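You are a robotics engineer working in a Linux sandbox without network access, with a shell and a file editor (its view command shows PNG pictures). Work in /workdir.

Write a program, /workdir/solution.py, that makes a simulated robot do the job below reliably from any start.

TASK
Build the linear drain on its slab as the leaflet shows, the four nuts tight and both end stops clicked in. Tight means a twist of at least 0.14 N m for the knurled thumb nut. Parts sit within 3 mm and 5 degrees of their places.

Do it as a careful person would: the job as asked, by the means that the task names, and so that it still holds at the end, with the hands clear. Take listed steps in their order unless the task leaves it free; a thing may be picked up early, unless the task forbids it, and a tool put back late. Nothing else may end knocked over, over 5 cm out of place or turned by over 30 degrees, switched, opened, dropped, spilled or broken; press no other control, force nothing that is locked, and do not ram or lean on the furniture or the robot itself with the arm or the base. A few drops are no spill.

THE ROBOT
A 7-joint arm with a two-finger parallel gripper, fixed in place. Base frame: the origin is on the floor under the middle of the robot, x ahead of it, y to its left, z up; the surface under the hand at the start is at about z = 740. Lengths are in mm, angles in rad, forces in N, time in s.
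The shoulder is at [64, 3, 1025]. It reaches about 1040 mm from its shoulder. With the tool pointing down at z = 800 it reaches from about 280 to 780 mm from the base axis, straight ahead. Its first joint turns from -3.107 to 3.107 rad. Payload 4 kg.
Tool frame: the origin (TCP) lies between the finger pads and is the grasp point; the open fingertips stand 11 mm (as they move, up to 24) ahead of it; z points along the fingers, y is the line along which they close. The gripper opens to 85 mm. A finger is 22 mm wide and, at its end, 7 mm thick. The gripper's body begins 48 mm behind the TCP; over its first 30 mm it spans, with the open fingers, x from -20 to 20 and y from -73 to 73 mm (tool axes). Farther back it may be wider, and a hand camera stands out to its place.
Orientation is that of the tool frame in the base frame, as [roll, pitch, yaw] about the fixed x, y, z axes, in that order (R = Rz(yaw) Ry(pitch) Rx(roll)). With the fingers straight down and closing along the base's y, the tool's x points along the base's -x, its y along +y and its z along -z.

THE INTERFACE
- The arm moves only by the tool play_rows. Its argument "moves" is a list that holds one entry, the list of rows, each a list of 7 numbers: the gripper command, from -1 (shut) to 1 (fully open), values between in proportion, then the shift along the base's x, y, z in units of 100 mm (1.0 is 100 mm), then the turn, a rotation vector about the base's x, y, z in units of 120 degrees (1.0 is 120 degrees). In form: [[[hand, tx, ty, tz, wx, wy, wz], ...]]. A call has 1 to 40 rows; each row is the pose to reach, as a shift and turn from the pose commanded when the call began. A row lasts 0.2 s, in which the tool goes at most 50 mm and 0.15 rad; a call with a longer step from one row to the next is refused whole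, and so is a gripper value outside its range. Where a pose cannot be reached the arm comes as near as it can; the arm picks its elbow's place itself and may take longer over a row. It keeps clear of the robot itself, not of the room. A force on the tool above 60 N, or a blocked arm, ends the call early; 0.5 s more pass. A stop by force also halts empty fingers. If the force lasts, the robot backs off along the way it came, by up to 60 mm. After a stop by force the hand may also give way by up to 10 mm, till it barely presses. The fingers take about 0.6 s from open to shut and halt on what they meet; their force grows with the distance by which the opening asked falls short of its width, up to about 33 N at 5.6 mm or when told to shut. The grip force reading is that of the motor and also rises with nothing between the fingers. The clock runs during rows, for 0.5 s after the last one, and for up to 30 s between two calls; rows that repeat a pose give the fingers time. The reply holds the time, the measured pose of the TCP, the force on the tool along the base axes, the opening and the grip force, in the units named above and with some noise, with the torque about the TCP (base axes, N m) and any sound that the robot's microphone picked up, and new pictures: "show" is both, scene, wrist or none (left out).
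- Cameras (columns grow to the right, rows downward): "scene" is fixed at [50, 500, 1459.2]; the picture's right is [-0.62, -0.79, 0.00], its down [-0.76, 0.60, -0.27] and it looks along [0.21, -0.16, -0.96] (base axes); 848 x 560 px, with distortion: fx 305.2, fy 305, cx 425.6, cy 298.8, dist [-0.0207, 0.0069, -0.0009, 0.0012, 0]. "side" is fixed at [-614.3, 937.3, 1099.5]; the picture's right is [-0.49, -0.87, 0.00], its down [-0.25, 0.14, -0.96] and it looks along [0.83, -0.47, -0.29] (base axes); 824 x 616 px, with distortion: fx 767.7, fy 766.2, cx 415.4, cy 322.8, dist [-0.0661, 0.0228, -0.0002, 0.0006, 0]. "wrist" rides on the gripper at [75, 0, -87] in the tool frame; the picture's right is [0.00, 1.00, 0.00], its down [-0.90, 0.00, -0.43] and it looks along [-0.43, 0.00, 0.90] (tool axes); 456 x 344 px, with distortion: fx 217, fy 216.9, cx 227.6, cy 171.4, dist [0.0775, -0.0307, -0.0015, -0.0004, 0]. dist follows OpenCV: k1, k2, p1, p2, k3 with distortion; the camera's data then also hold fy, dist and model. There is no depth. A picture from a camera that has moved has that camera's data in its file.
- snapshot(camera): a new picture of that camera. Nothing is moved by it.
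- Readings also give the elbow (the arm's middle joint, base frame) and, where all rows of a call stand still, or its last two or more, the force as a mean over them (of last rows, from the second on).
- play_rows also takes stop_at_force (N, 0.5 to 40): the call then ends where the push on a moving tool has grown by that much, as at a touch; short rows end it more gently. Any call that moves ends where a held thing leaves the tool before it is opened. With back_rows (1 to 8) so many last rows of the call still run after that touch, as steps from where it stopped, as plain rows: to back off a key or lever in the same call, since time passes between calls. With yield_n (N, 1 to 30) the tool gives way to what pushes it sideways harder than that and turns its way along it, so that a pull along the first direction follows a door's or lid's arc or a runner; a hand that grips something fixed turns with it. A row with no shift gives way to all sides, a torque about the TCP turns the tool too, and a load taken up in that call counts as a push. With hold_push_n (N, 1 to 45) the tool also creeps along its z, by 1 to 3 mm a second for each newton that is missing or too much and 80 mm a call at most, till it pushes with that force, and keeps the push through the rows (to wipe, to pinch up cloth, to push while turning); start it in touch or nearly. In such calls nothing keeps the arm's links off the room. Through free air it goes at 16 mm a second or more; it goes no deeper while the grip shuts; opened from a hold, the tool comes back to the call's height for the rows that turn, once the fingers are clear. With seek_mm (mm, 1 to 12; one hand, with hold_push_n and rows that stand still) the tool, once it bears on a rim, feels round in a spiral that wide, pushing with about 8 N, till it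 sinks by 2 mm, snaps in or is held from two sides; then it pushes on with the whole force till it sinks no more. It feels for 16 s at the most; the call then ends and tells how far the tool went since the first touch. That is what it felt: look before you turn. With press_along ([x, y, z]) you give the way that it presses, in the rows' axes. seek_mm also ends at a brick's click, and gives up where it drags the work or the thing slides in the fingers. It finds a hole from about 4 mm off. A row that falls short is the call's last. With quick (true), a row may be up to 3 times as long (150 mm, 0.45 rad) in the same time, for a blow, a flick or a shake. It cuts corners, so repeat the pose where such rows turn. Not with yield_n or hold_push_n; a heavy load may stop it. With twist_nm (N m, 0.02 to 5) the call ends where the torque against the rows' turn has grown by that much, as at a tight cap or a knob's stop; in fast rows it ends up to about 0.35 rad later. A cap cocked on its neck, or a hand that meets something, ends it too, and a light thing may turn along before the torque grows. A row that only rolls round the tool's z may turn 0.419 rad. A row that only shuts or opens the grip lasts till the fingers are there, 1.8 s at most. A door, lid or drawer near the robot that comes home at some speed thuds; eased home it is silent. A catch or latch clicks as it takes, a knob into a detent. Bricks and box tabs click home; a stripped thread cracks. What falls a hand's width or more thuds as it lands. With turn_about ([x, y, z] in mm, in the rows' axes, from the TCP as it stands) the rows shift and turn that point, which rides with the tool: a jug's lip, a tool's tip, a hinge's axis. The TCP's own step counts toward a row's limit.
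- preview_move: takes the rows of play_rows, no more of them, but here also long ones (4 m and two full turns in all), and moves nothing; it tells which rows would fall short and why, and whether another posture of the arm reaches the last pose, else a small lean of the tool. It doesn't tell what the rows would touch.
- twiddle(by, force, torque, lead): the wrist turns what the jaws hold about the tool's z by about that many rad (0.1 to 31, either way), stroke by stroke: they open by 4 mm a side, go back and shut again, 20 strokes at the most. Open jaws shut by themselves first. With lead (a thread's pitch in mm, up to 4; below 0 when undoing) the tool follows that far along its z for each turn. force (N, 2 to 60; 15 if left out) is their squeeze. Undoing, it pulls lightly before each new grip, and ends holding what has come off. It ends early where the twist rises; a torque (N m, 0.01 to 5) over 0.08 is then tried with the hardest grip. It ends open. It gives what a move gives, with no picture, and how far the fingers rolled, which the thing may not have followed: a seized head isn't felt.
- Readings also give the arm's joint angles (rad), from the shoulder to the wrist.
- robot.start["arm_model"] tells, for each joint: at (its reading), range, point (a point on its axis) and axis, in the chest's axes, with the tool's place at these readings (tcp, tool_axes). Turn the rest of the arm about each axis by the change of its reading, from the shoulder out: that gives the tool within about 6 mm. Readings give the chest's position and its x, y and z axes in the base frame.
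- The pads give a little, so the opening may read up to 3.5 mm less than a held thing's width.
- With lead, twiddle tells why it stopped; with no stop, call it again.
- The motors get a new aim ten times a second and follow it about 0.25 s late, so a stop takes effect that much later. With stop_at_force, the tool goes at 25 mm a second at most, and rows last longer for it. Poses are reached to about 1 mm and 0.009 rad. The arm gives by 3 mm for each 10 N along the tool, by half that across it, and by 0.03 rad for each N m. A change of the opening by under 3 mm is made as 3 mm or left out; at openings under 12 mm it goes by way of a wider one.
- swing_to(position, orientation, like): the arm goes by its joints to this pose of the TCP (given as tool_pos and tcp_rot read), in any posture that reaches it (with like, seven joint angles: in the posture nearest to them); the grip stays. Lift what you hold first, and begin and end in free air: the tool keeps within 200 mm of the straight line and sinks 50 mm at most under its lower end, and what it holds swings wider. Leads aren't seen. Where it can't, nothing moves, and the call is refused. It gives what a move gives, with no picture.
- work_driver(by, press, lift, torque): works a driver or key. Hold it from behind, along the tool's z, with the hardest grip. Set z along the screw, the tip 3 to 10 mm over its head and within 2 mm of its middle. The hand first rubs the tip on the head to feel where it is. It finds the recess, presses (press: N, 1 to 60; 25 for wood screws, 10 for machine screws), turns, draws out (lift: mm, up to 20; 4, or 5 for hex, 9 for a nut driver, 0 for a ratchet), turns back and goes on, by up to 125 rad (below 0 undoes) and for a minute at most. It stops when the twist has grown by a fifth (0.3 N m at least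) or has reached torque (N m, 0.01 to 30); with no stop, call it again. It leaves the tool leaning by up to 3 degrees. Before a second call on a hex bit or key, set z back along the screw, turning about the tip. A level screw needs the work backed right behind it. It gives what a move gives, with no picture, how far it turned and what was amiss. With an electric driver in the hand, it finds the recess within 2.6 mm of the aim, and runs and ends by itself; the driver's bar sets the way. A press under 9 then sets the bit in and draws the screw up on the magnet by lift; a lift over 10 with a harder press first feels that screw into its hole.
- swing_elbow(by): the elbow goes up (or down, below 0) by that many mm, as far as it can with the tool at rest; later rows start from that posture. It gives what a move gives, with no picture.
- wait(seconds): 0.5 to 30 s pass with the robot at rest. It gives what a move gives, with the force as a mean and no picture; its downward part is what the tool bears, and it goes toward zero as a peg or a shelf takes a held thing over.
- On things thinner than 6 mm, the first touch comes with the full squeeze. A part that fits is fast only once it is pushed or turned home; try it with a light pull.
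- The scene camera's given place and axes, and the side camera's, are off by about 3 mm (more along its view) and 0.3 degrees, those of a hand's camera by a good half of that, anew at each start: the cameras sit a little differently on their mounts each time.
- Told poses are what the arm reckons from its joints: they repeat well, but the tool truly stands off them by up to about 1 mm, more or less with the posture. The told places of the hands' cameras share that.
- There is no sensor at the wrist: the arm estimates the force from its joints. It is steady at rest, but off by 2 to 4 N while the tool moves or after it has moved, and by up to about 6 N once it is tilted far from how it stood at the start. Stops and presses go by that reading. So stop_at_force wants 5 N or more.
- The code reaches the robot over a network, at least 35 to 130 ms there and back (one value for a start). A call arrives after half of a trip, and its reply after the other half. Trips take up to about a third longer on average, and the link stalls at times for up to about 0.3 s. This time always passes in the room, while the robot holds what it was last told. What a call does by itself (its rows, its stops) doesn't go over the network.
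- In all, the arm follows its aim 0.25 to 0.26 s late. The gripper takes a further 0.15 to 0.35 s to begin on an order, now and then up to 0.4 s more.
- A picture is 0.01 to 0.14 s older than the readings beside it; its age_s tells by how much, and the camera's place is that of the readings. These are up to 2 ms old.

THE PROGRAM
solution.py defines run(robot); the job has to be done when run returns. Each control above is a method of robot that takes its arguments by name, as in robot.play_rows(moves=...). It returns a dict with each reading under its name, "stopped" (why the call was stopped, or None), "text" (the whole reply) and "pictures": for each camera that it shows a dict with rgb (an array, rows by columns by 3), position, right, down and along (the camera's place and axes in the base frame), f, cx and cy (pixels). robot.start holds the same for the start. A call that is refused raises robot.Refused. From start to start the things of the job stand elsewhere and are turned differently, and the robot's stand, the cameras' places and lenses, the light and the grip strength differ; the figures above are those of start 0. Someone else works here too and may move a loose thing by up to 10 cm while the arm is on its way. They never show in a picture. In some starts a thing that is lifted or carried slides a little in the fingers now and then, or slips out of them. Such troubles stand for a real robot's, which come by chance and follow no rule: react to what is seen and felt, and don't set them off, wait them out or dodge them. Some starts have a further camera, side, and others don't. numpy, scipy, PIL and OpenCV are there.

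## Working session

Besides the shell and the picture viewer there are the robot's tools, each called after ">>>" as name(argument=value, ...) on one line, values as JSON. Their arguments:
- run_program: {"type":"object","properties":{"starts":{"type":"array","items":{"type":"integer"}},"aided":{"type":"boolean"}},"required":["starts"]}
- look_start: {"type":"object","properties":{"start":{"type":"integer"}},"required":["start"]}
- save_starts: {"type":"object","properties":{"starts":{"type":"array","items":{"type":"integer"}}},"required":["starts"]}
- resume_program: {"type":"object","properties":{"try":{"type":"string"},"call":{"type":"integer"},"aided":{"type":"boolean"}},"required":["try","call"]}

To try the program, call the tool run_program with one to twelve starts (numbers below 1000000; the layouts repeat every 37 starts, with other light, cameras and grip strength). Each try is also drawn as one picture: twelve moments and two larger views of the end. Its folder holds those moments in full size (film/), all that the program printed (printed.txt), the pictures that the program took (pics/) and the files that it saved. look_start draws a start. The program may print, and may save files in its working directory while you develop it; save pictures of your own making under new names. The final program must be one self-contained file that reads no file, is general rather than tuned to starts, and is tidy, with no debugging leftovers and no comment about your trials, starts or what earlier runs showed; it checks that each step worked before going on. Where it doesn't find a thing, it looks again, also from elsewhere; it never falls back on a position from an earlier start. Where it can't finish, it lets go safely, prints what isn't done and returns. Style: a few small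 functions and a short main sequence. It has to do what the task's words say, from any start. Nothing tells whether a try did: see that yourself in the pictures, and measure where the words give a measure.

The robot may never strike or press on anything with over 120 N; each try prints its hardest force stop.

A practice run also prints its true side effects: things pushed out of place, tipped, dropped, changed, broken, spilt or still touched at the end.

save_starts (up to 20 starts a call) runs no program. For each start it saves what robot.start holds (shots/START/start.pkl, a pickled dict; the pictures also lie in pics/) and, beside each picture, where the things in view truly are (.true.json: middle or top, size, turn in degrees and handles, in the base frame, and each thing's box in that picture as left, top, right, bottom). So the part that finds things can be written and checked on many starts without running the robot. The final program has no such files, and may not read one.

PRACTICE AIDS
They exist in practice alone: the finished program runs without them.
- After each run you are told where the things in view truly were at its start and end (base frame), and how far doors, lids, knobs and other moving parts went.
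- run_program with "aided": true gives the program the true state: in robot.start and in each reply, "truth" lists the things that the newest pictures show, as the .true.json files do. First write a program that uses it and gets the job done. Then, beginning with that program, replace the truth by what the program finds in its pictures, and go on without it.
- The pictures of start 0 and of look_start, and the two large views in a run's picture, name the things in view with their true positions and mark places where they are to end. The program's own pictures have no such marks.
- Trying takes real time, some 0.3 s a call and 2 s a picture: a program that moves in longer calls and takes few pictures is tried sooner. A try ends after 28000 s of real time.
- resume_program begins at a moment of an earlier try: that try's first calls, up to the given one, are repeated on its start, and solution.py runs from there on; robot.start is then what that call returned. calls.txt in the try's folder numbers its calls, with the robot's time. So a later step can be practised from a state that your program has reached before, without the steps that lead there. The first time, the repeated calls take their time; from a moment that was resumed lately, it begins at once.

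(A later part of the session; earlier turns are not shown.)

View /workdir/dev/m2.png

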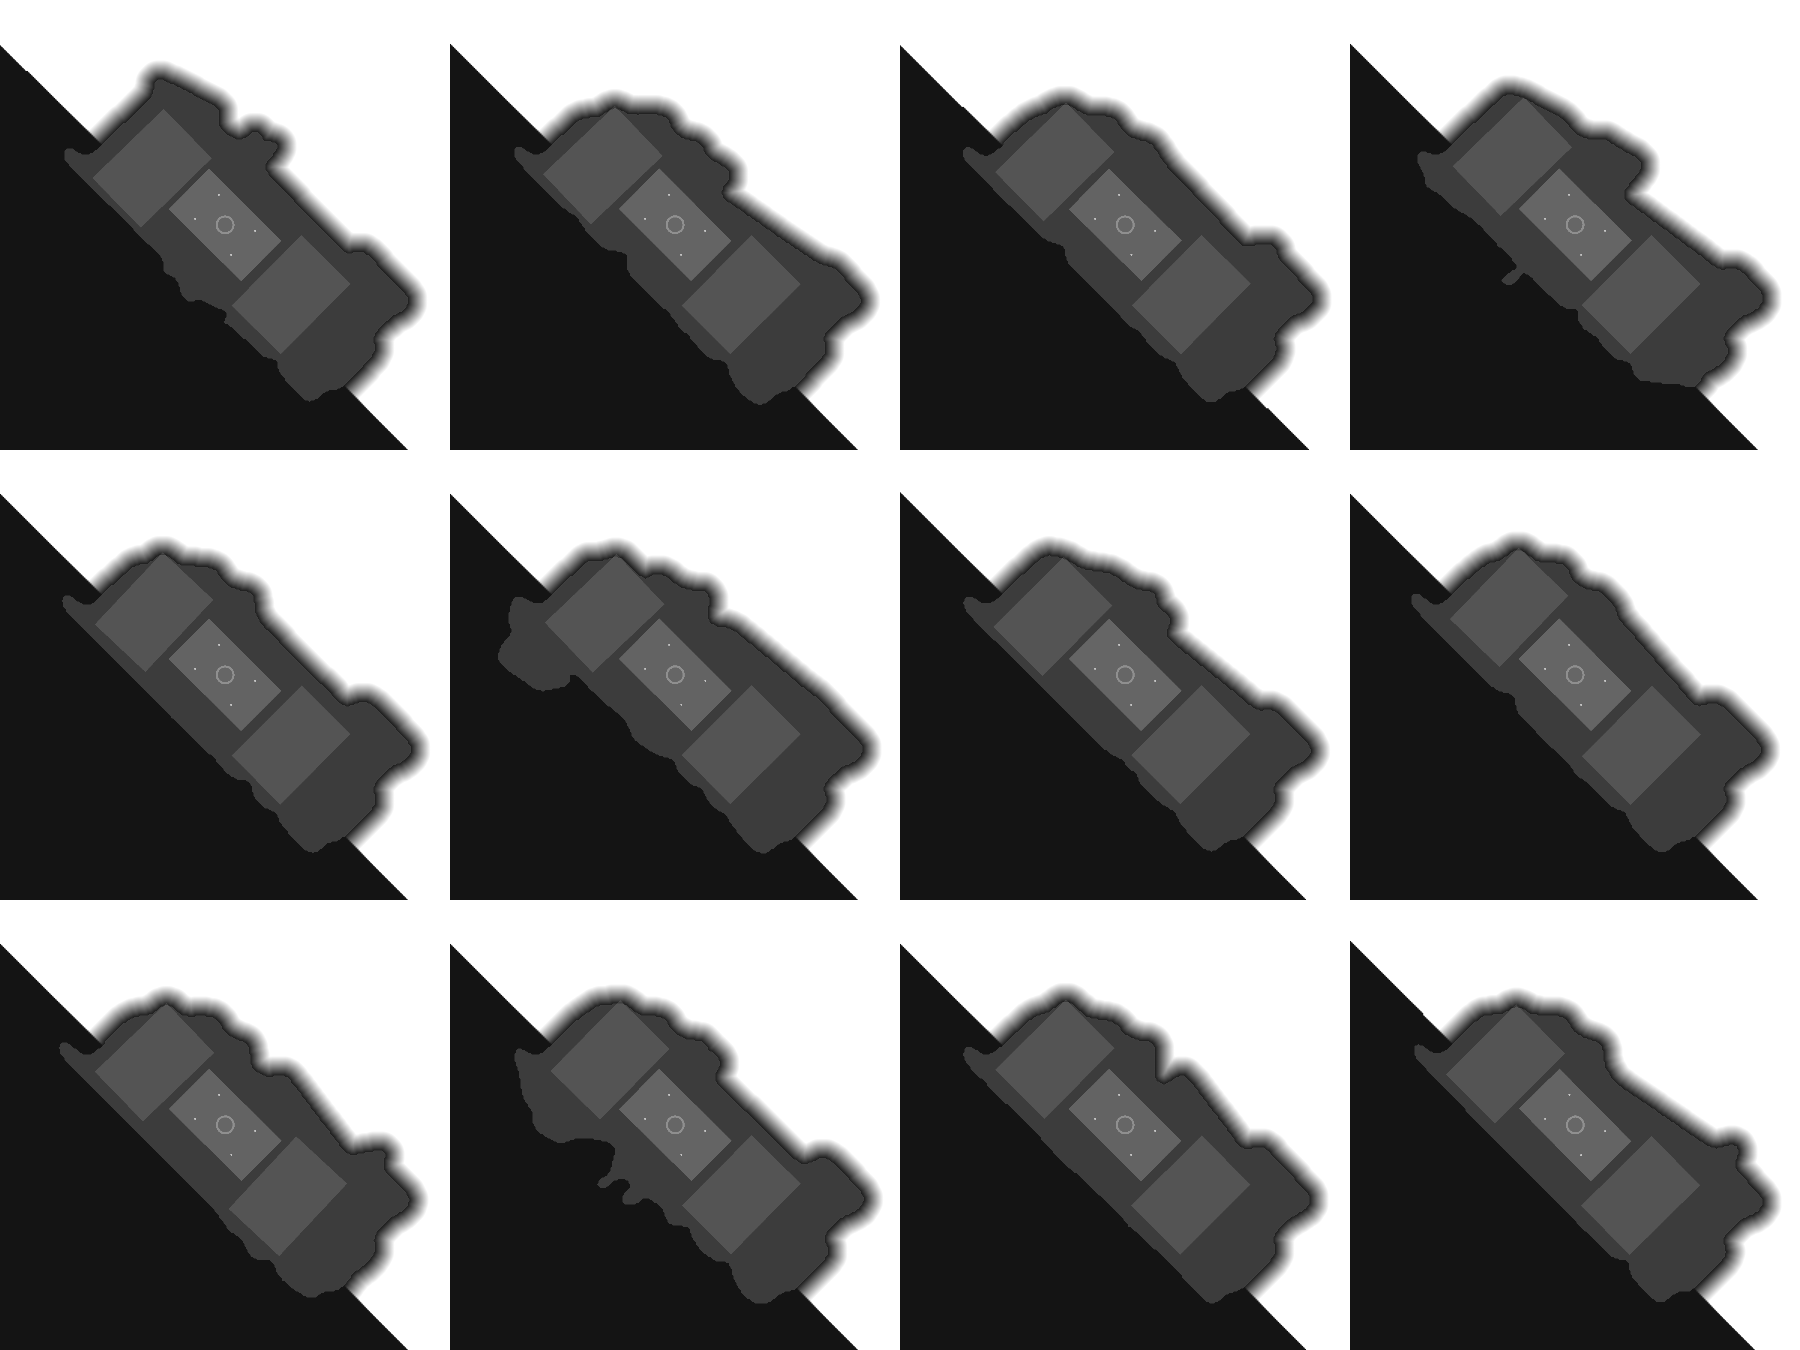

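```bash
cd /workdir/dev; wc -l *.py; cat p1_geo.py p2_shapes.py
```

```text
    9 build.py
   20 cam.py
   20 devlog.py
   27 dv.py
   24 kin.py
    6 leaf.py
   65 measure.py
   13 mont.py
   11 ortho.py
  146 p1_geo.py
   73 p2_shapes.py
  163 p3_view.py
  165 p4_find.py
  181 p5_arm.py
   82 p6_bench.py
    5 r_survey.py
   17 t0.py
   19 t1.py
   16 t2.py
   32 t3.py
   15 t4.py
   12 t5.py
   12 t6.py
   21 t7.py
   33 t8.py
   11 t9.py
   31 x.py
 1229 total
from functools import cached_property, lru_cache

import cv2
import numpy as np
from scipy import ndimage
from scipy.spatial.transform import Rotation
from scipy.stats import qmc

import sys; sys.path.insert(0, '/workdir/dev'); from devlog import *  # DEV
X, Y, Z = np.eye(3)


# ---------------------------------------------------------------- geometry

def unit(v):
    return v / (np.linalg.norm(v, axis=-1, keepdims=True) + 1e-12)


def turn(axis, degrees):
    return Rotation.from_rotvec(np.radians(degrees) * np.asarray(axis, float)).as_matrix()


def pose(place=(0, 0, 0), axes=np.eye(3)):
    matrix = np.eye(4)
    matrix[:3, :3], matrix[:3, 3] = axes, place
    return matrix


def inverse(matrix):
    return pose(-matrix[:3, :3].T @ matrix[:3, 3], matrix[:3, :3].T)


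def apply(matrix, points):
    """The points carried by a pose, or by each of a stack of poses."""
    if matrix.ndim == 3:
        return points @ matrix[:, :3, :3].transpose(0, 2, 1) + matrix[:, None, :3, 3]
    return np.asarray(points, float) @ matrix[:3, :3].T + matrix[:3, 3]


def shifted(matrix, shift):
    return pose(matrix[:3, 3] + shift, matrix[:3, :3])


def nudged(matrix, step):
    """The pose shifted by step[:3] and turned by the rotation vector step[3:], in base axes."""
    return pose(matrix[:3, 3] + step[:3], Rotation.from_rotvec(step[3:]).as_matrix() @ matrix[:3, :3])


def difference(goal, now):
    """The step that nudges one pose to another."""
    return np.r_[goal[:3, 3] - now[:3, 3], Rotation.from_matrix(goal[:3, :3] @ now[:3, :3].T).as_rotvec()]


def angle(a, b):
    return np.degrees(np.arccos(np.clip(unit(a) @ unit(b), -1, 1)))


def signed_angle(a, b, axis):
    return np.degrees(np.arctan2(np.cross(a, b) @ axis, a @ b))


def wrapped(degrees, period=360):
    return (degrees + period / 2) % period - period / 2


def swing(a, b):
    """The least turn that takes one direction to another, as a rotation vector."""
    return unit(np.cross(a, b)) * np.radians(angle(a, b))


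def heading(v):
    return np.degrees(np.arctan2(v[1], v[0]))


def box(xs, ys, zs):
    corners = np.array([(x, y, z) for x in sorted(xs) for y in sorted(ys) for z in sorted(zs)], float)
    return corners, [(0, 1, 3, 2), (4, 6, 7, 5), (0, 4, 5, 1), (2, 3, 7, 6), (0, 2, 6, 4), (1, 5, 7, 3)]


def lathe(profile, at=(0, 0), sides=32):
    """A (radius, height) profile, running upward on the outside, spun about z."""
    spin = np.arange(sides) * 2 * np.pi / sides
    points = np.array([(at[0] + r * np.cos(a), at[1] + r * np.sin(a), z) for r, z in profile for a in spin])
    rings = [sides * profile.index(point) for point in profile]
    return points, [(low + k, low + (k + 1) % sides, high + (k + 1) % sides, high + k)
                    for low, high in zip(rings, rings[1:]) for k in range(sides)]


def edge_samples(points, faces, spacing):
    """Points along a mesh's creases, each with its stretch of edge and the normals on both sides."""
    quads, sides, samples = points[np.array(faces)], {}, []
    for face, normal in zip(faces, unit(np.cross(quads[:, 2] - quads[:, 0], quads[:, 3] - quads[:, 1]))):
        for a, b in zip(face, face[1:] + face[:1]):
            sides.setdefault((min(a, b), max(a, b)), []).append(normal)
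    for (a, b), pair in sides.items():
        along = points[b] - points[a]
        if len(pair) == 2 and pair[0] @ pair[1] < 0.9999 and along @ along > 1e-6:
            count = max(1, round(np.linalg.norm(along) / spacing))
            samples += [(points[a] + along * (k + 0.5) / count, along / count, *pair) for k in range(count)]
    return samples


class Shape:
    """A solid of boxes and turned pieces, its origin half way up if centred. Dim pieces show no edges."""

    def __init__(self, pieces, dim=(), spacing=2.5, centred=True, shiny=False):
        heights = np.concatenate([points[:, 2] for points, _ in [*pieces, *dim]])
        lift = Z * (heights.min() + heights.max()) / 2 * centred
        pieces, self.shiny = [(points - lift, faces) for points, faces in pieces], shiny
        self.quads = np.concatenate([points[np.array(faces)] for points, faces in pieces]
                                    + [points[np.array(faces)] - lift for points, faces in dim])
        self.corners = np.unique(self.quads.reshape(-1, 3).round(3), axis=0)
        self.half, self.radius = self.corners.max(0), np.linalg.norm(self.corners, axis=1).max()
        samples = np.array([sample for piece in pieces for sample in edge_samples(*piece, spacing)])
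        for block in (points for points, _ in pieces if len(points) == 8):
            for side in (0.02, -0.02):
                beside = samples[:, 0] + side * (samples[:, 2] - samples[:, 3])
                samples = samples[~np.all((beside > block[0]) & (beside < block[7]), 1)]
        self.points, self.stretches, self.left, self.right = samples.transpose(1, 0, 2)
        self.sharp = np.sum(self.left * self.right, 1) < 0.8
        margin = 2 + self.radius / 12
        self.probes = qmc.scale(qmc.Halton(3, scramble=False).random(160), self.corners.min(0) - margin, self.half + margin)

    def depth(self, eye, points):
        """Where the sight lines from eye to the points first meet the solid (1 is at the point)."""
        quads = self.quads - eye
        normals = np.cross(quads[:, 2] - quads[:, 0], quads[:, 3] - quads[:, 1])
        offsets = np.sum(normals * quads[:, 0], 1)
        quads, normals, offsets = quads[offsets < 0], normals[offsets < 0], offsets[offsets < 0]
        rays = points - eye
        walls = np.cross(quads, np.roll(quads, -1, 1))
        hit = rays @ walls[:, 0].T <= 1e-6
        for k in (1, 2, 3):
            hit &= rays @ walls[:, k].T <= 1e-6
        ray, face = np.nonzero(hit)
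        first = np.full(len(rays), np.inf)
        np.minimum.at(first, ray, offsets[face] / np.minimum(np.sum(rays[ray] * normals[face], 1), -1e-9))
        return first

    def edges(self, eye):
        """Indices of the edge samples seen from eye, and which of them lie on the outline."""
        sight = eye - self.points
        left, right = np.sum(self.left * sight, 1) > 0, np.sum(self.right * sight, 1) > 0
        index = np.flatnonzero((left != right) | (left & self.sharp))
        first = self.depth(eye, self.points[index] + 0.2 * unit(self.left[index] + self.right[index]))
        return index[first > 0.997], np.isinf(first[first > 0.997])
from p1_geo import *


# ---------------------------------------------------------------- what the things look like

SIDES = (1, -1)
STUDS = [(85 * a, 56.5 * b) for a in SIDES for b in SIDES]


def slab_shape():
    return Shape([box((-170, 170), (-95, 95), (-20, 0)), lathe([(31, 0), (31, 22), (25, 22), (25, 1.5), (0, 1.5)])]
                 + [lathe([(2.8, 0), (2.8, 48), (0, 48)], at, 12) for at in STUDS], spacing=4, centred=False)


def hole(radius, top, at=(0, 0)):
    return lathe([(radius + 0.05, top + 0.05), (radius, top + 0.05), (radius, top)], at)


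def channel_shape():
    rims = [box((-140, 140), (26 * a, 29 * a), (46.9, 47)) for a in SIDES]
    lugs = [box((x - 12, x + 12), (28 * np.sign(y), 68 * np.sign(y)), (17.9, 18)) for x, y in STUDS]
    walls = [box((-140, 140), (26 * a, 29 * a), (16, 46.9)) for a in SIDES]
    return Shape(rims + lugs + [hole(17, 19)] + [hole(4, 18, at) for at in STUDS],
                 walls + [box((-140, 140), (-26, 26), (16, 19)), lathe([(0, 0), (20, 0), (20, 16)])], 4, shiny=True)


def carrier_shape():
    def frame(low, high):
        return ([box((-125, 125), (21 * a, 23 * a), (low, high)) for a in SIDES]
                + [box((123 * a, 125 * a), (-21, 21), (low, high)) for a in SIDES])
    return Shape(frame(8.9, 9), frame(0, 8.9) + [box((-123, 123), (-21, 21), (0, 2))], 4, shiny=True)


def bridge_shape():
    return Shape([box((-8, 8), (-25.5, 25.5), (13.5, 23.5))]
                 + [box((-8, 8), (15 * a, 25.5 * a), (0, 13.5)) for a in SIDES]
                 + [box((-8, 8), (23.5 * a, 25.5 * a), (23.5, 27.5)) for a in SIDES])


SHAPES = {
    'slab': slab_shape(),
    'board': Shape([box((-165, 165), (-115, 115), (0, 12))], spacing=6),
    'seal': Shape([lathe([(20.4, 0), (24.3, 0), (24.3, 14), (27.7, 14), (27.7, 22), (21, 22), (20.4, 0)])]),
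    'sleeve': Shape([lathe([(3.6, 0), (8.5, 0), (8.5, 32), (3.6, 32), (3.6, 0)], sides=24)]),
    'channel': channel_shape(),
    'nut': Shape([lathe([(3.1, 0), (7, 0), (7, 10), (10.85, 10), (10.85, 28), (3.1, 28), (3.1, 0)], sides=24)]),
    'end stop': Shape([box((-5, 5), (-25.5, 25.5), (0, 32))]),
    'trap': Shape([lathe([(0, 0), (15.8, 0), (16.5, 2), (16.5, 17), (21.6, 17), (21.6, 27), (15, 27), (14, 24), (14, 3)])],
                  [lathe([(14, 3), (0, 3)])]),
    'sieve': Shape([lathe([(0, 0), (13.5, 0), (13.5, 15.6), (19, 15.6), (19, 18), (6, 18), (6, 30), (0, 30)])]),
    'bridge': bridge_shape(),
    'carrier': carrier_shape(),
    'strip': Shape([box((-39.5, 39.5), (-19.5, 19.5), (0, 12))]),
}


def fingertip(width):
    """How far the fingertips stand ahead of the TCP."""
    return 11 + 52 * (np.sqrt(1 - (width / 114.3 - 0.087) ** 2) - 0.755)


def finger_blocks(width):
    """Pads, fingers and their links in tool axes, as ranges of x, y and z."""
    tip, inner = fingertip(width), width / 2
    spans = ((11, inner, inner + 7, tip - 38, tip), (11, inner + 7, inner + 10, tip - 9, tip - 5),
             (10, inner + 7, inner + 13.5, tip - 42, tip - 9), (12, inner + 3, inner + 34, -60, tip - 39),
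             (20, 0, 64 + inner / 4, -95, tip - 72 + inner / 3))
    return [((-x, x), (a * y0, a * y1), (z0, z1)) for x, y0, y1, z0, z1 in spans for a in SIDES]


# The palm with the wrist, the camera, the box opposite it and the arm's own camera.
BODY_BLOCKS = [((-38, 38), (-38, 38), (-350, -80)), ((38, 98), (-14, 14), (-125, -80)),
               ((-54, -38), (-24, 24), (-124, -80)), ((38, 80), (-48, 48), (-168, -141))]
```

```bash
cd /workdir/dev; cat p3_view.py p4_find.py
```

```text
from p2_shapes import *


# ---------------------------------------------------------------- pictures and fitting

# Ranges of warmth, greenness and lightness, as logarithms against the slab's grey.
TINTS = {
    'pale': ((-0.3, 0.3), (-0.08, 0.08), (-0.3, 0.45)),
    'brown': ((0.14, 0.68), (-0.11, 0.11), (-2, 0.6)),
    'wood': ((0.36, 0.65), (0.01, 0.11), (-1.0, 0.3)),
    'blue': ((-2, -0.2), (-0.2, 0.05), (-2, 0.5)),
    'green': ((-0.4, 0.2), (0.12, 1), (-2, 0.5)),
    'orange': ((0.72, 3), (-0.2, 0.13), (-1.8, 0.5)),
    'stone': ((0.16, 0.37), (0.005, 0.085), (-0.15, 0.6)),
    'white': ((-0.16, 0.18), (-0.05, 0.07), (-0.3, 1)),
    'steel': ((-0.16, 0.16), (-0.05, 0.05), (-0.7, 1)),
    'grey': ((-0.2, 0.24), (-0.033, 0.04), (-1.3, 0.12)),
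    'black': ((-0.16, 0.28), (-0.033, 0.04), (-3, -0.38)),
    'brass': ((0.58, 2), (0.06, 0.4), (-1.6, 0.6)),
}


class Camera:
    """What is learnt about the hand's camera: its mounting error and the colour of the light."""

    def __init__(self):
        self.error, self.grey = np.eye(4), np.full(3, 165.0)


class View:
    """One picture of the hand's camera, freed of distortion, with the fingers masked out."""

    def __init__(self, picture, tool, width, camera):
        axes = np.array([picture['right'], picture['down'], picture['along']]).T
        self.told, self.tool, self.camera = pose(picture['position'], Rotation.from_matrix(axes).as_matrix()), tool, camera
        self.focal = np.array([picture['f'], picture.get('fy', picture['f'])])
        self.centre = np.array([picture['cx'], picture['cy']])
        lens = np.r_[np.c_[np.diag(self.focal), self.centre], [Z]]
        size = picture['rgb'].shape[1::-1]
        maps = cv2.initUndistortRectifyMap(lens, np.array(picture.get('dist', [0] * 5), float), None, lens, size, cv2.CV_32F)
        self.rgb = cv2.remap(picture['rgb'].astype(np.float32), *maps, cv2.INTER_CUBIC, borderMode=cv2.BORDER_REPLICATE)
        free = cv2.remap(np.ones(size[::-1], np.uint8), *maps, cv2.INTER_NEAREST)
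        for block in finger_blocks(width):
            corners = self.project(apply(tool, box(*block)[0]))
            cv2.fillConvexPoly(free, cv2.convexHull(corners.round().astype(np.int32)), 0)
        self.free = cv2.erode(free, np.ones((5, 5), np.uint8), borderValue=0).astype(np.float32)

    def tint(self, name):
        """How well each pixel matches a named colour, from 0 to 1."""
        red, green, blue = np.log(cv2.GaussianBlur(self.rgb, (0, 0), 0.7).clip(0) / self.camera.grey + 0.08).transpose(2, 0, 1)
        match = self.free.copy()
        for value, (low, high), soft in zip((red - blue, green - (red + blue) / 2, (red + green + blue) / 3),
                                            TINTS[name], (0.08, 0.03, 0.2)):
            match *= (np.minimum(value - low, high - value) / soft + 0.5).clip(0, 1)
        return match

    @cached_property
    def grain(self):
        """The way across the picture's edges, as cosine and sine of twice its angle."""
        smooth = np.log(cv2.GaussianBlur(self.rgb, (0, 0), 0.6).clip(0) + 25)
        across, down = (cv2.Sobel(smooth, cv2.CV_32F, k, 1 - k) / 8 for k in (1, 0))
        double = np.dstack([(across ** 2 - down ** 2).sum(2), 2 * (across * down).sum(2)])
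        return cv2.GaussianBlur(double * (self.free / ((across ** 2 + down ** 2).sum(2) + 0.004))[..., None], (0, 0), 1)

    @property
    def pose(self):
        return self.told @ self.camera.error

    @property
    def eye(self):
        return self.pose[:3, 3]

    def project(self, points):
        local = apply(inverse(self.pose), points)
        return local[..., :2] / np.maximum(local[..., 2:], 1) * self.focal + self.centre

    def on_level(self, pixels, height):
        rays = np.c_[(np.asarray(pixels) - self.centre) / self.focal, np.ones(len(pixels))] @ self.pose[:3, :3].T
        return self.eye + rays * (height - self.eye[2]) / np.minimum(rays[:, 2:], -0.05)

    def sees(self, points):
        return sample(self.free, self.project(points)) > 0.9


def sample(image, pixels, how=cv2.INTER_LINEAR):
    """The image's values at pixel positions, zero outside."""
    flat = np.asarray(pixels, np.float32).reshape(-1, 2)
    padded = np.concatenate([flat, np.zeros((256 - len(flat) % 256, 2), np.float32)]).reshape(-1, 256, 2)
    values = cv2.remap(image, padded, None, how).reshape((-1,) + image.shape[2:])
    return values[:len(flat)].reshape(np.shape(pixels)[:-1] + image.shape[2:])


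def in_sight(view, points, blockers):
    """Which points are in the picture and hidden by none of the (shape, pose) blockers."""
    seen = view.sees(points)
    for shape, place in blockers:
        eye, local = apply(inverse(place), view.eye), apply(inverse(place), points)
        near = seen & (np.linalg.norm(np.cross(unit(local - eye), eye), axis=1) < shape.radius)
        if near.any():
            seen[near] = shape.depth(eye, local[near]) > 0.99
    return seen


def edge_matches(view, shape, place, reach, blockers):
    """For each visible edge point: the way across it, how far off the picture's edge is, its strength and weight."""
    index, _ = shape.edges(apply(inverse(place), view.eye))
    index = index[in_sight(view, apply(place, shape.points[index]), blockers)]
    points = apply(place, shape.points[index])
    pixels = view.project(points)
    stretch = view.project(points + shape.stretches[index] @ place[:3, :3].T) - pixels
    along = unit(stretch)
    across = along[:, ::-1] * (-1, 1)
    steps = np.arange(-reach - 1, reach + 1.1, 0.5)
    lines = pixels[:, None] + steps[:, None] * across[:, None]
    ahead, middle, behind = (sample(view.rgb, lines + k * along[:, None], cv2.INTER_CUBIC) for k in (1, 0, -1))
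    profile = (ahead + middle + behind) / 3
    slope = np.linalg.norm(profile[:, 2:] - profile[:, :-2], axis=2)
    askew = np.linalg.norm(ahead - behind, axis=2)[:, 2:-2] / 2
    before, peak, after = slope[:, :-2], slope[:, 1:-1], slope[:, 2:]
    clear = np.maximum(peak - askew - 1, 0) * (peak >= before) * (peak > after) * (sample(view.free, lines[:, 2:-2]) > 0.5)
    if shape.shiny:
        outward = view.project(points + (shape.left + shape.right)[index] * (1, 1, 0) @ place[:3, :3].T) - pixels
        clear *= (profile[:, 3:-1] - profile[:, 1:-3]).sum(2) * np.sum(outward * across, 1)[:, None] < 0
    strength = clear / (clear + 4 + 0.03 * profile[:, 2:-2].sum(2) / 3)
    offsets = steps[2:-2] + 0.25 * (before - after) / np.minimum(before - 2 * peak + after, -1e-6)
    best = np.arange(len(index)), (strength ** 2 * np.exp(-(steps[2:-2] / reach) ** 2)).argmax(1)
    return points, across, offsets[best].clip(-reach, reach), strength[best], np.linalg.norm(stretch, axis=1).clip(0, 4)


def edge_slopes(view, points, across, middle):
    """How edge points move across their edges as the thing, and as the camera, shifts and turns."""
    local = apply(inverse(view.pose), points)
    flat = across * view.focal / local[:, 2:]
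    slope = np.c_[flat, -np.sum(flat * local[:, :2], 1) / local[:, 2]]
    outer = slope @ view.pose[:3, :3].T
    return np.c_[outer, np.cross(points - middle, outer), -slope, -np.cross(local, slope)]


def fit(views, shape, start, slack, reach=4, blockers=(), axes=np.eye(3), calibrate=False):
    """Lays a shape's edges on those of the pictures. slack is the doubt in mm and degrees along and about the axes.

    Returns the pose, the share of its edges that the pictures bear out and their length in pixels."""
    spread = np.r_[slack[:3], np.radians(slack[3:]), np.array([3, 3, 3, 0.005, 0.005, 0.005]) * calibrate] + 1e-7
    basis = np.kron(np.diag([1, 1, 0, 0]), axes) + np.kron(np.diag([0, 0, 1, 1]), np.eye(3))
    place, camera, state = start, views[0].camera, np.zeros(12)
    if calibrate:
        state[6:] = difference(camera.error, np.eye(4)) / spread[6:]
    for span in np.maximum(np.round(2 * reach * np.array([1, 1, 0.7, 0.5, 0.3, 0, 0])) / 2, 1.5):
        matches = [edge_matches(view, shape, place, span, blockers) for view in views]
        slopes = np.concatenate([edge_slopes(view, *match[:2], place[:3, 3]) for view, match in zip(views, matches)])
        slopes = slopes @ basis * spread
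        offsets, strength, length = (np.concatenate([match[k] for match in matches]) for k in (2, 3, 4))
        step = np.zeros(12)
        for scale in (span, span / 2, span / 3, span / 3):
            weights = length * strength ** 2 / (1 + ((offsets - slopes @ step) / scale) ** 2) ** 2 / (4 * scale)
            step = np.linalg.solve((slopes.T * weights) @ slopes + np.eye(12), (slopes.T * weights) @ offsets - state)
        state += step
        change = basis @ (state * spread)
        place = nudged(start, change[:6])
        if calibrate:
            camera.error = nudged(np.eye(4), change[6:])
    borne = length * strength * np.exp(-((offsets - slopes @ step) / 0.9) ** 2)
    return place, borne.sum() / (length.sum() + 20), length.sum()
from p3_view import *


# ---------------------------------------------------------------- finding things

TABLE = 740
COLOURS = {'slab': 'pale', 'board': 'wood', 'sleeve': 'blue', 'sieve': 'green', 'bridge': 'orange', 'strip': 'stone',
           'channel': 'steel', 'carrier': 'steel', 'trap': 'white', 'seal': 'black', 'end stop': 'grey', 'nut': 'black'}
ROUND = ('seal', 'sleeve', 'nut', 'trap', 'sieve')
LEAST_SCORE = {'slab': 0.85, 'channel': 0.7, 'carrier': 0.72}
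LARGE = ('slab', 'board', 'channel', 'carrier')


class Thing:
    def __init__(self, kind, place, score=1.0):
        self.kind, self.shape, self.pose, self.score = kind, SHAPES[kind], place, score

    def __repr__(self): return f'<{self.kind} {self.place.round(1)} z{self.pose[:3, 2].round(2)} x{heading(self.pose[:3, 0]):.1f} s{self.score:.2f}>'  # DEV
    @property
    def place(self):
        return self.pose[:3, 3]

    def overlaps(self, other):
        return bool(np.all(np.abs(apply(inverse(self.pose), other.place)) < self.shape.half + 0.7 * other.shape.half.min()))


def rest_turns(kind):
    """The ways in which a thing of this kind may be lying about."""
    if kind in ROUND:
        tilts = {'sleeve': (0, 30, 65, 90), 'seal': (0, 20, 85, 180), 'nut': (0, 25, 70, 90, 110, 180)}
        return [turn(Z, yaw) @ turn(Y, tilt) for tilt in tilts.get(kind, (0, 22, 48, 72, 90, 115, 180))
                for yaw in np.linspace(0, 360, 1 + int(17.5 * np.sin(np.radians(tilt)) ** 0.5), endpoint=False)]
    faces = {'bridge': (np.eye(3), turn(Y, 180), turn(Y, 90), turn(Y, -90), turn(Z, 180) @ turn(X, 90), turn(X, 90)),
             'end stop': (np.eye(3), turn(Y, 90), turn(X, 90)), 'strip': (np.eye(3), turn(X, 90))}
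    return [turn(Z, yaw) @ face for face in faces.get(kind, [np.eye(3)]) for yaw in range(0, 180, 10 if kind in LARGE else 15)]


def resting(shape, axes, spots, ground):
    """Poses of a shape that is turned by axes and let down on the ground at each spot."""
    poses = np.tile(pose(axes=axes), (len(spots), 1, 1))
    poses[:, :2, 3] = spots
    body = np.r_[shape.points[::3], shape.corners[::1 + len(shape.corners) // 40]] @ axes.T * (0.8, 0.8, 1)
    poses[:, 2, 3] = (ground(poses[:, None, :3, 3] + body) - body[:, 2]).max(1)
    return poses


def grid(step, count):
    line = step * np.arange(-count, count + 1)
    return np.stack(np.meshgrid(line, line), -1).reshape(-1, 2)


def silhouette(view, thing):
    mask = np.zeros(view.free.shape, np.uint8)
    for quad in view.project(apply(thing.pose, thing.shape.quads)).clip(-3000, 3000):
        cv2.fillConvexPoly(mask, quad.round().astype(np.int32), 1)
    return mask


class Search:
    """Looks for things of one kind in some views, leaving out what known things explain."""

    def __init__(self, views, kind, ground, known=()):
        self.views, self.kind, self.shape, self.ground, self.known = views, kind, SHAPES[kind], ground, []
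        tints = [COLOURS[kind], 'brass' if kind == 'nut' else COLOURS[kind]]
        self.maps = [np.dstack([*map(view.tint, tints), view.free]).astype(np.float32) for view in views]
        for thing in known:
            self.explain(thing)

    def explain(self, thing):
        self.known.append(thing)
        for view, layers in zip(self.views, self.maps):
            if thing.kind != 'board' or self.kind == 'board':
                layers[silhouette(view, thing) > 0] *= (0, 0, 0.3)

    def colour_map(self, middle, reach):
        """Seen from above, how the colour of this kind stands out around a place."""
        size = np.sort(self.shape.half)[1]
        step = max(3.5, size / 5)
        count = int((reach + 3 * size) / step)
        spots = (middle[:2] + grid(step, count)).reshape(2 * count + 1, -1, 2)
        points = np.dstack([spots, self.ground(spots) + min(self.shape.half[2], 12) + 4])
        total = sum(sample(layers, view.project(points)) for view, layers in zip(self.views, self.maps))
        share = total[..., 0] / (total[..., 2] + 0.3)
        strength = ndimage.gaussian_filter(share, 0.65 * size / step) - 0.8 * ndimage.gaussian_filter(share, 1.5 * size / step)
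        inside = (np.linalg.norm(spots - middle[:2], axis=2) < reach) & (self.ground(spots, self.ground.inset) > -14)
        return points[inside], strength[inside]

    def rate(self, poses):
        """How well colours and edges agree with each of some poses that lie close together."""
        sums, middle = np.zeros((5, len(poses))), poses[len(poses) // 2]
        for view, layers in self.near:
            eye = apply(inverse(middle), view.eye)
            first = self.shape.depth(eye, self.shape.probes)
            inside = np.isfinite(first)
            probes = eye + (self.shape.probes - eye) * np.where(inside, first, 1)[:, None]
            seen = sample(layers, view.project(apply(poses, probes)))
            own = np.where(probes[:, 2] < -4.1, seen[..., 1], seen[..., 0])
            sums[0] += own @ inside
            sums[1] += seen[..., 2] @ inside + 0.6 * seen[..., 0] @ ~inside
            index, _ = self.shape.edges(eye)
            index = index[::1 + len(index) // 70]
            pixels = view.project(apply(poses, self.shape.points[index]))
            u, v = (view.project(apply(poses, self.shape.points[index] + self.shape.stretches[index])) - pixels).T
            length, grain = np.hypot(u, v) + 1e-6, sample(view.grain, pixels).T
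            sums[2] += ((grain[0] * (v * v - u * u) - grain[1] * 2 * u * v) / length).sum(0) / length.sum(0)
            sums[3] += (sample(view.free, pixels).T * length).sum(0) / length.sum(0)
        return sums[0] / (sums[1] + 15) + sums[2] / (sums[3] + 0.2)

    def sharpen(self, place, step):
        """The best rated pose on ever finer grids of shifts and turns about the vertical."""
        for step in step / 2.5 ** np.arange(1, 4 if self.kind in LARGE else 2):
            turns = [turn(Z, k * np.degrees(step / self.shape.radius)) @ place[:3, :3] for k in (-1, 0, 1)]
            poses = np.concatenate([resting(self.shape, axes, place[:2, 3] + grid(step, 2), self.ground) for axes in turns])
            place = poses[self.rate(poses).argmax()]
        return place

    def focus(self, spot):
        """Picks the views that show a spot best."""
        around = spot + np.c_[grid(self.shape.radius / 2, 2), np.zeros(25)]
        worth = [view.sees(around).mean() ** 2 / np.linalg.norm(view.eye - spot) for view in self.views]
        self.near = [(self.views[k], self.maps[k]) for k in np.argsort(worth)[::-1][:4] if worth[k] > 0]
        return bool(self.near)

    def settle(self, place):
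        """Fits a rough pose to the edges and scores it."""
        views, lean = [view for view, _ in self.near], 2 if self.kind in LARGE else 12
        blockers = [(thing.shape, thing.pose) for thing in self.known]
        place = fit(views, self.shape, place, (4, 4, 3, lean, lean, 10), 4, blockers)[0]
        place, borne, _ = fit(views, self.shape, place, (2, 2, 2, lean / 2, lean / 2, 5), 2, blockers)
        return Thing(self.kind, place, (borne * max(self.rate(place[None])[0], 0)) ** 0.5)

    def around(self, spot):
        """The best fitting thing near a spot."""
        if not self.focus(np.r_[spot[:2], self.ground(spot[None])[0] + 10]):
            return Thing(self.kind, pose(), 0)
        step, rough = self.shape.radius / 8, []
        for axes in rest_turns(self.kind):
            poses = resting(self.shape, axes, spot[:2] + grid(step, 7 if self.kind in LARGE else 4), self.ground)
            rates = self.rate(poses)
            rough.append((rates.max(), poses[rates.argmax()]))
        rough.sort(key=lambda entry: -entry[0])
        return max((self.settle(self.sharpen(place, step)) for _, place in rough[:5]), key=lambda thing: thing.score)

    def find(self, count, middle, reach):
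        """Up to count things within reach of a place, sought where their colour stands out most."""
        found, doubtful, tried = [], [], []
        least = LEAST_SCORE.get(self.kind, 0.64)
        while len(found) < count and len(tried) < 5 + count:
            spots, strength = self.colour_map(middle, reach)
            for spot in tried:
                strength[np.linalg.norm(spots - spot, axis=1) < 0.7 * self.shape.radius] = 0
            if strength.max(initial=0) < 0.04:
                break
            thing = self.around(spots[strength.argmax()])
            note('found', self.kind, spots[strength.argmax()], round(strength.max(), 2), thing)  # DEV
            if thing.score > least + 0.12:
                found.append(thing)
                self.explain(thing)
            else:
                tried.append(spots[strength.argmax()])
                doubtful.append(thing)
        for thing in sorted(doubtful, key=lambda other: -other.score):
            if len(found) < count and thing.score > least and not any(thing.overlaps(other) for other in found):
                found.append(thing)
        return found
```

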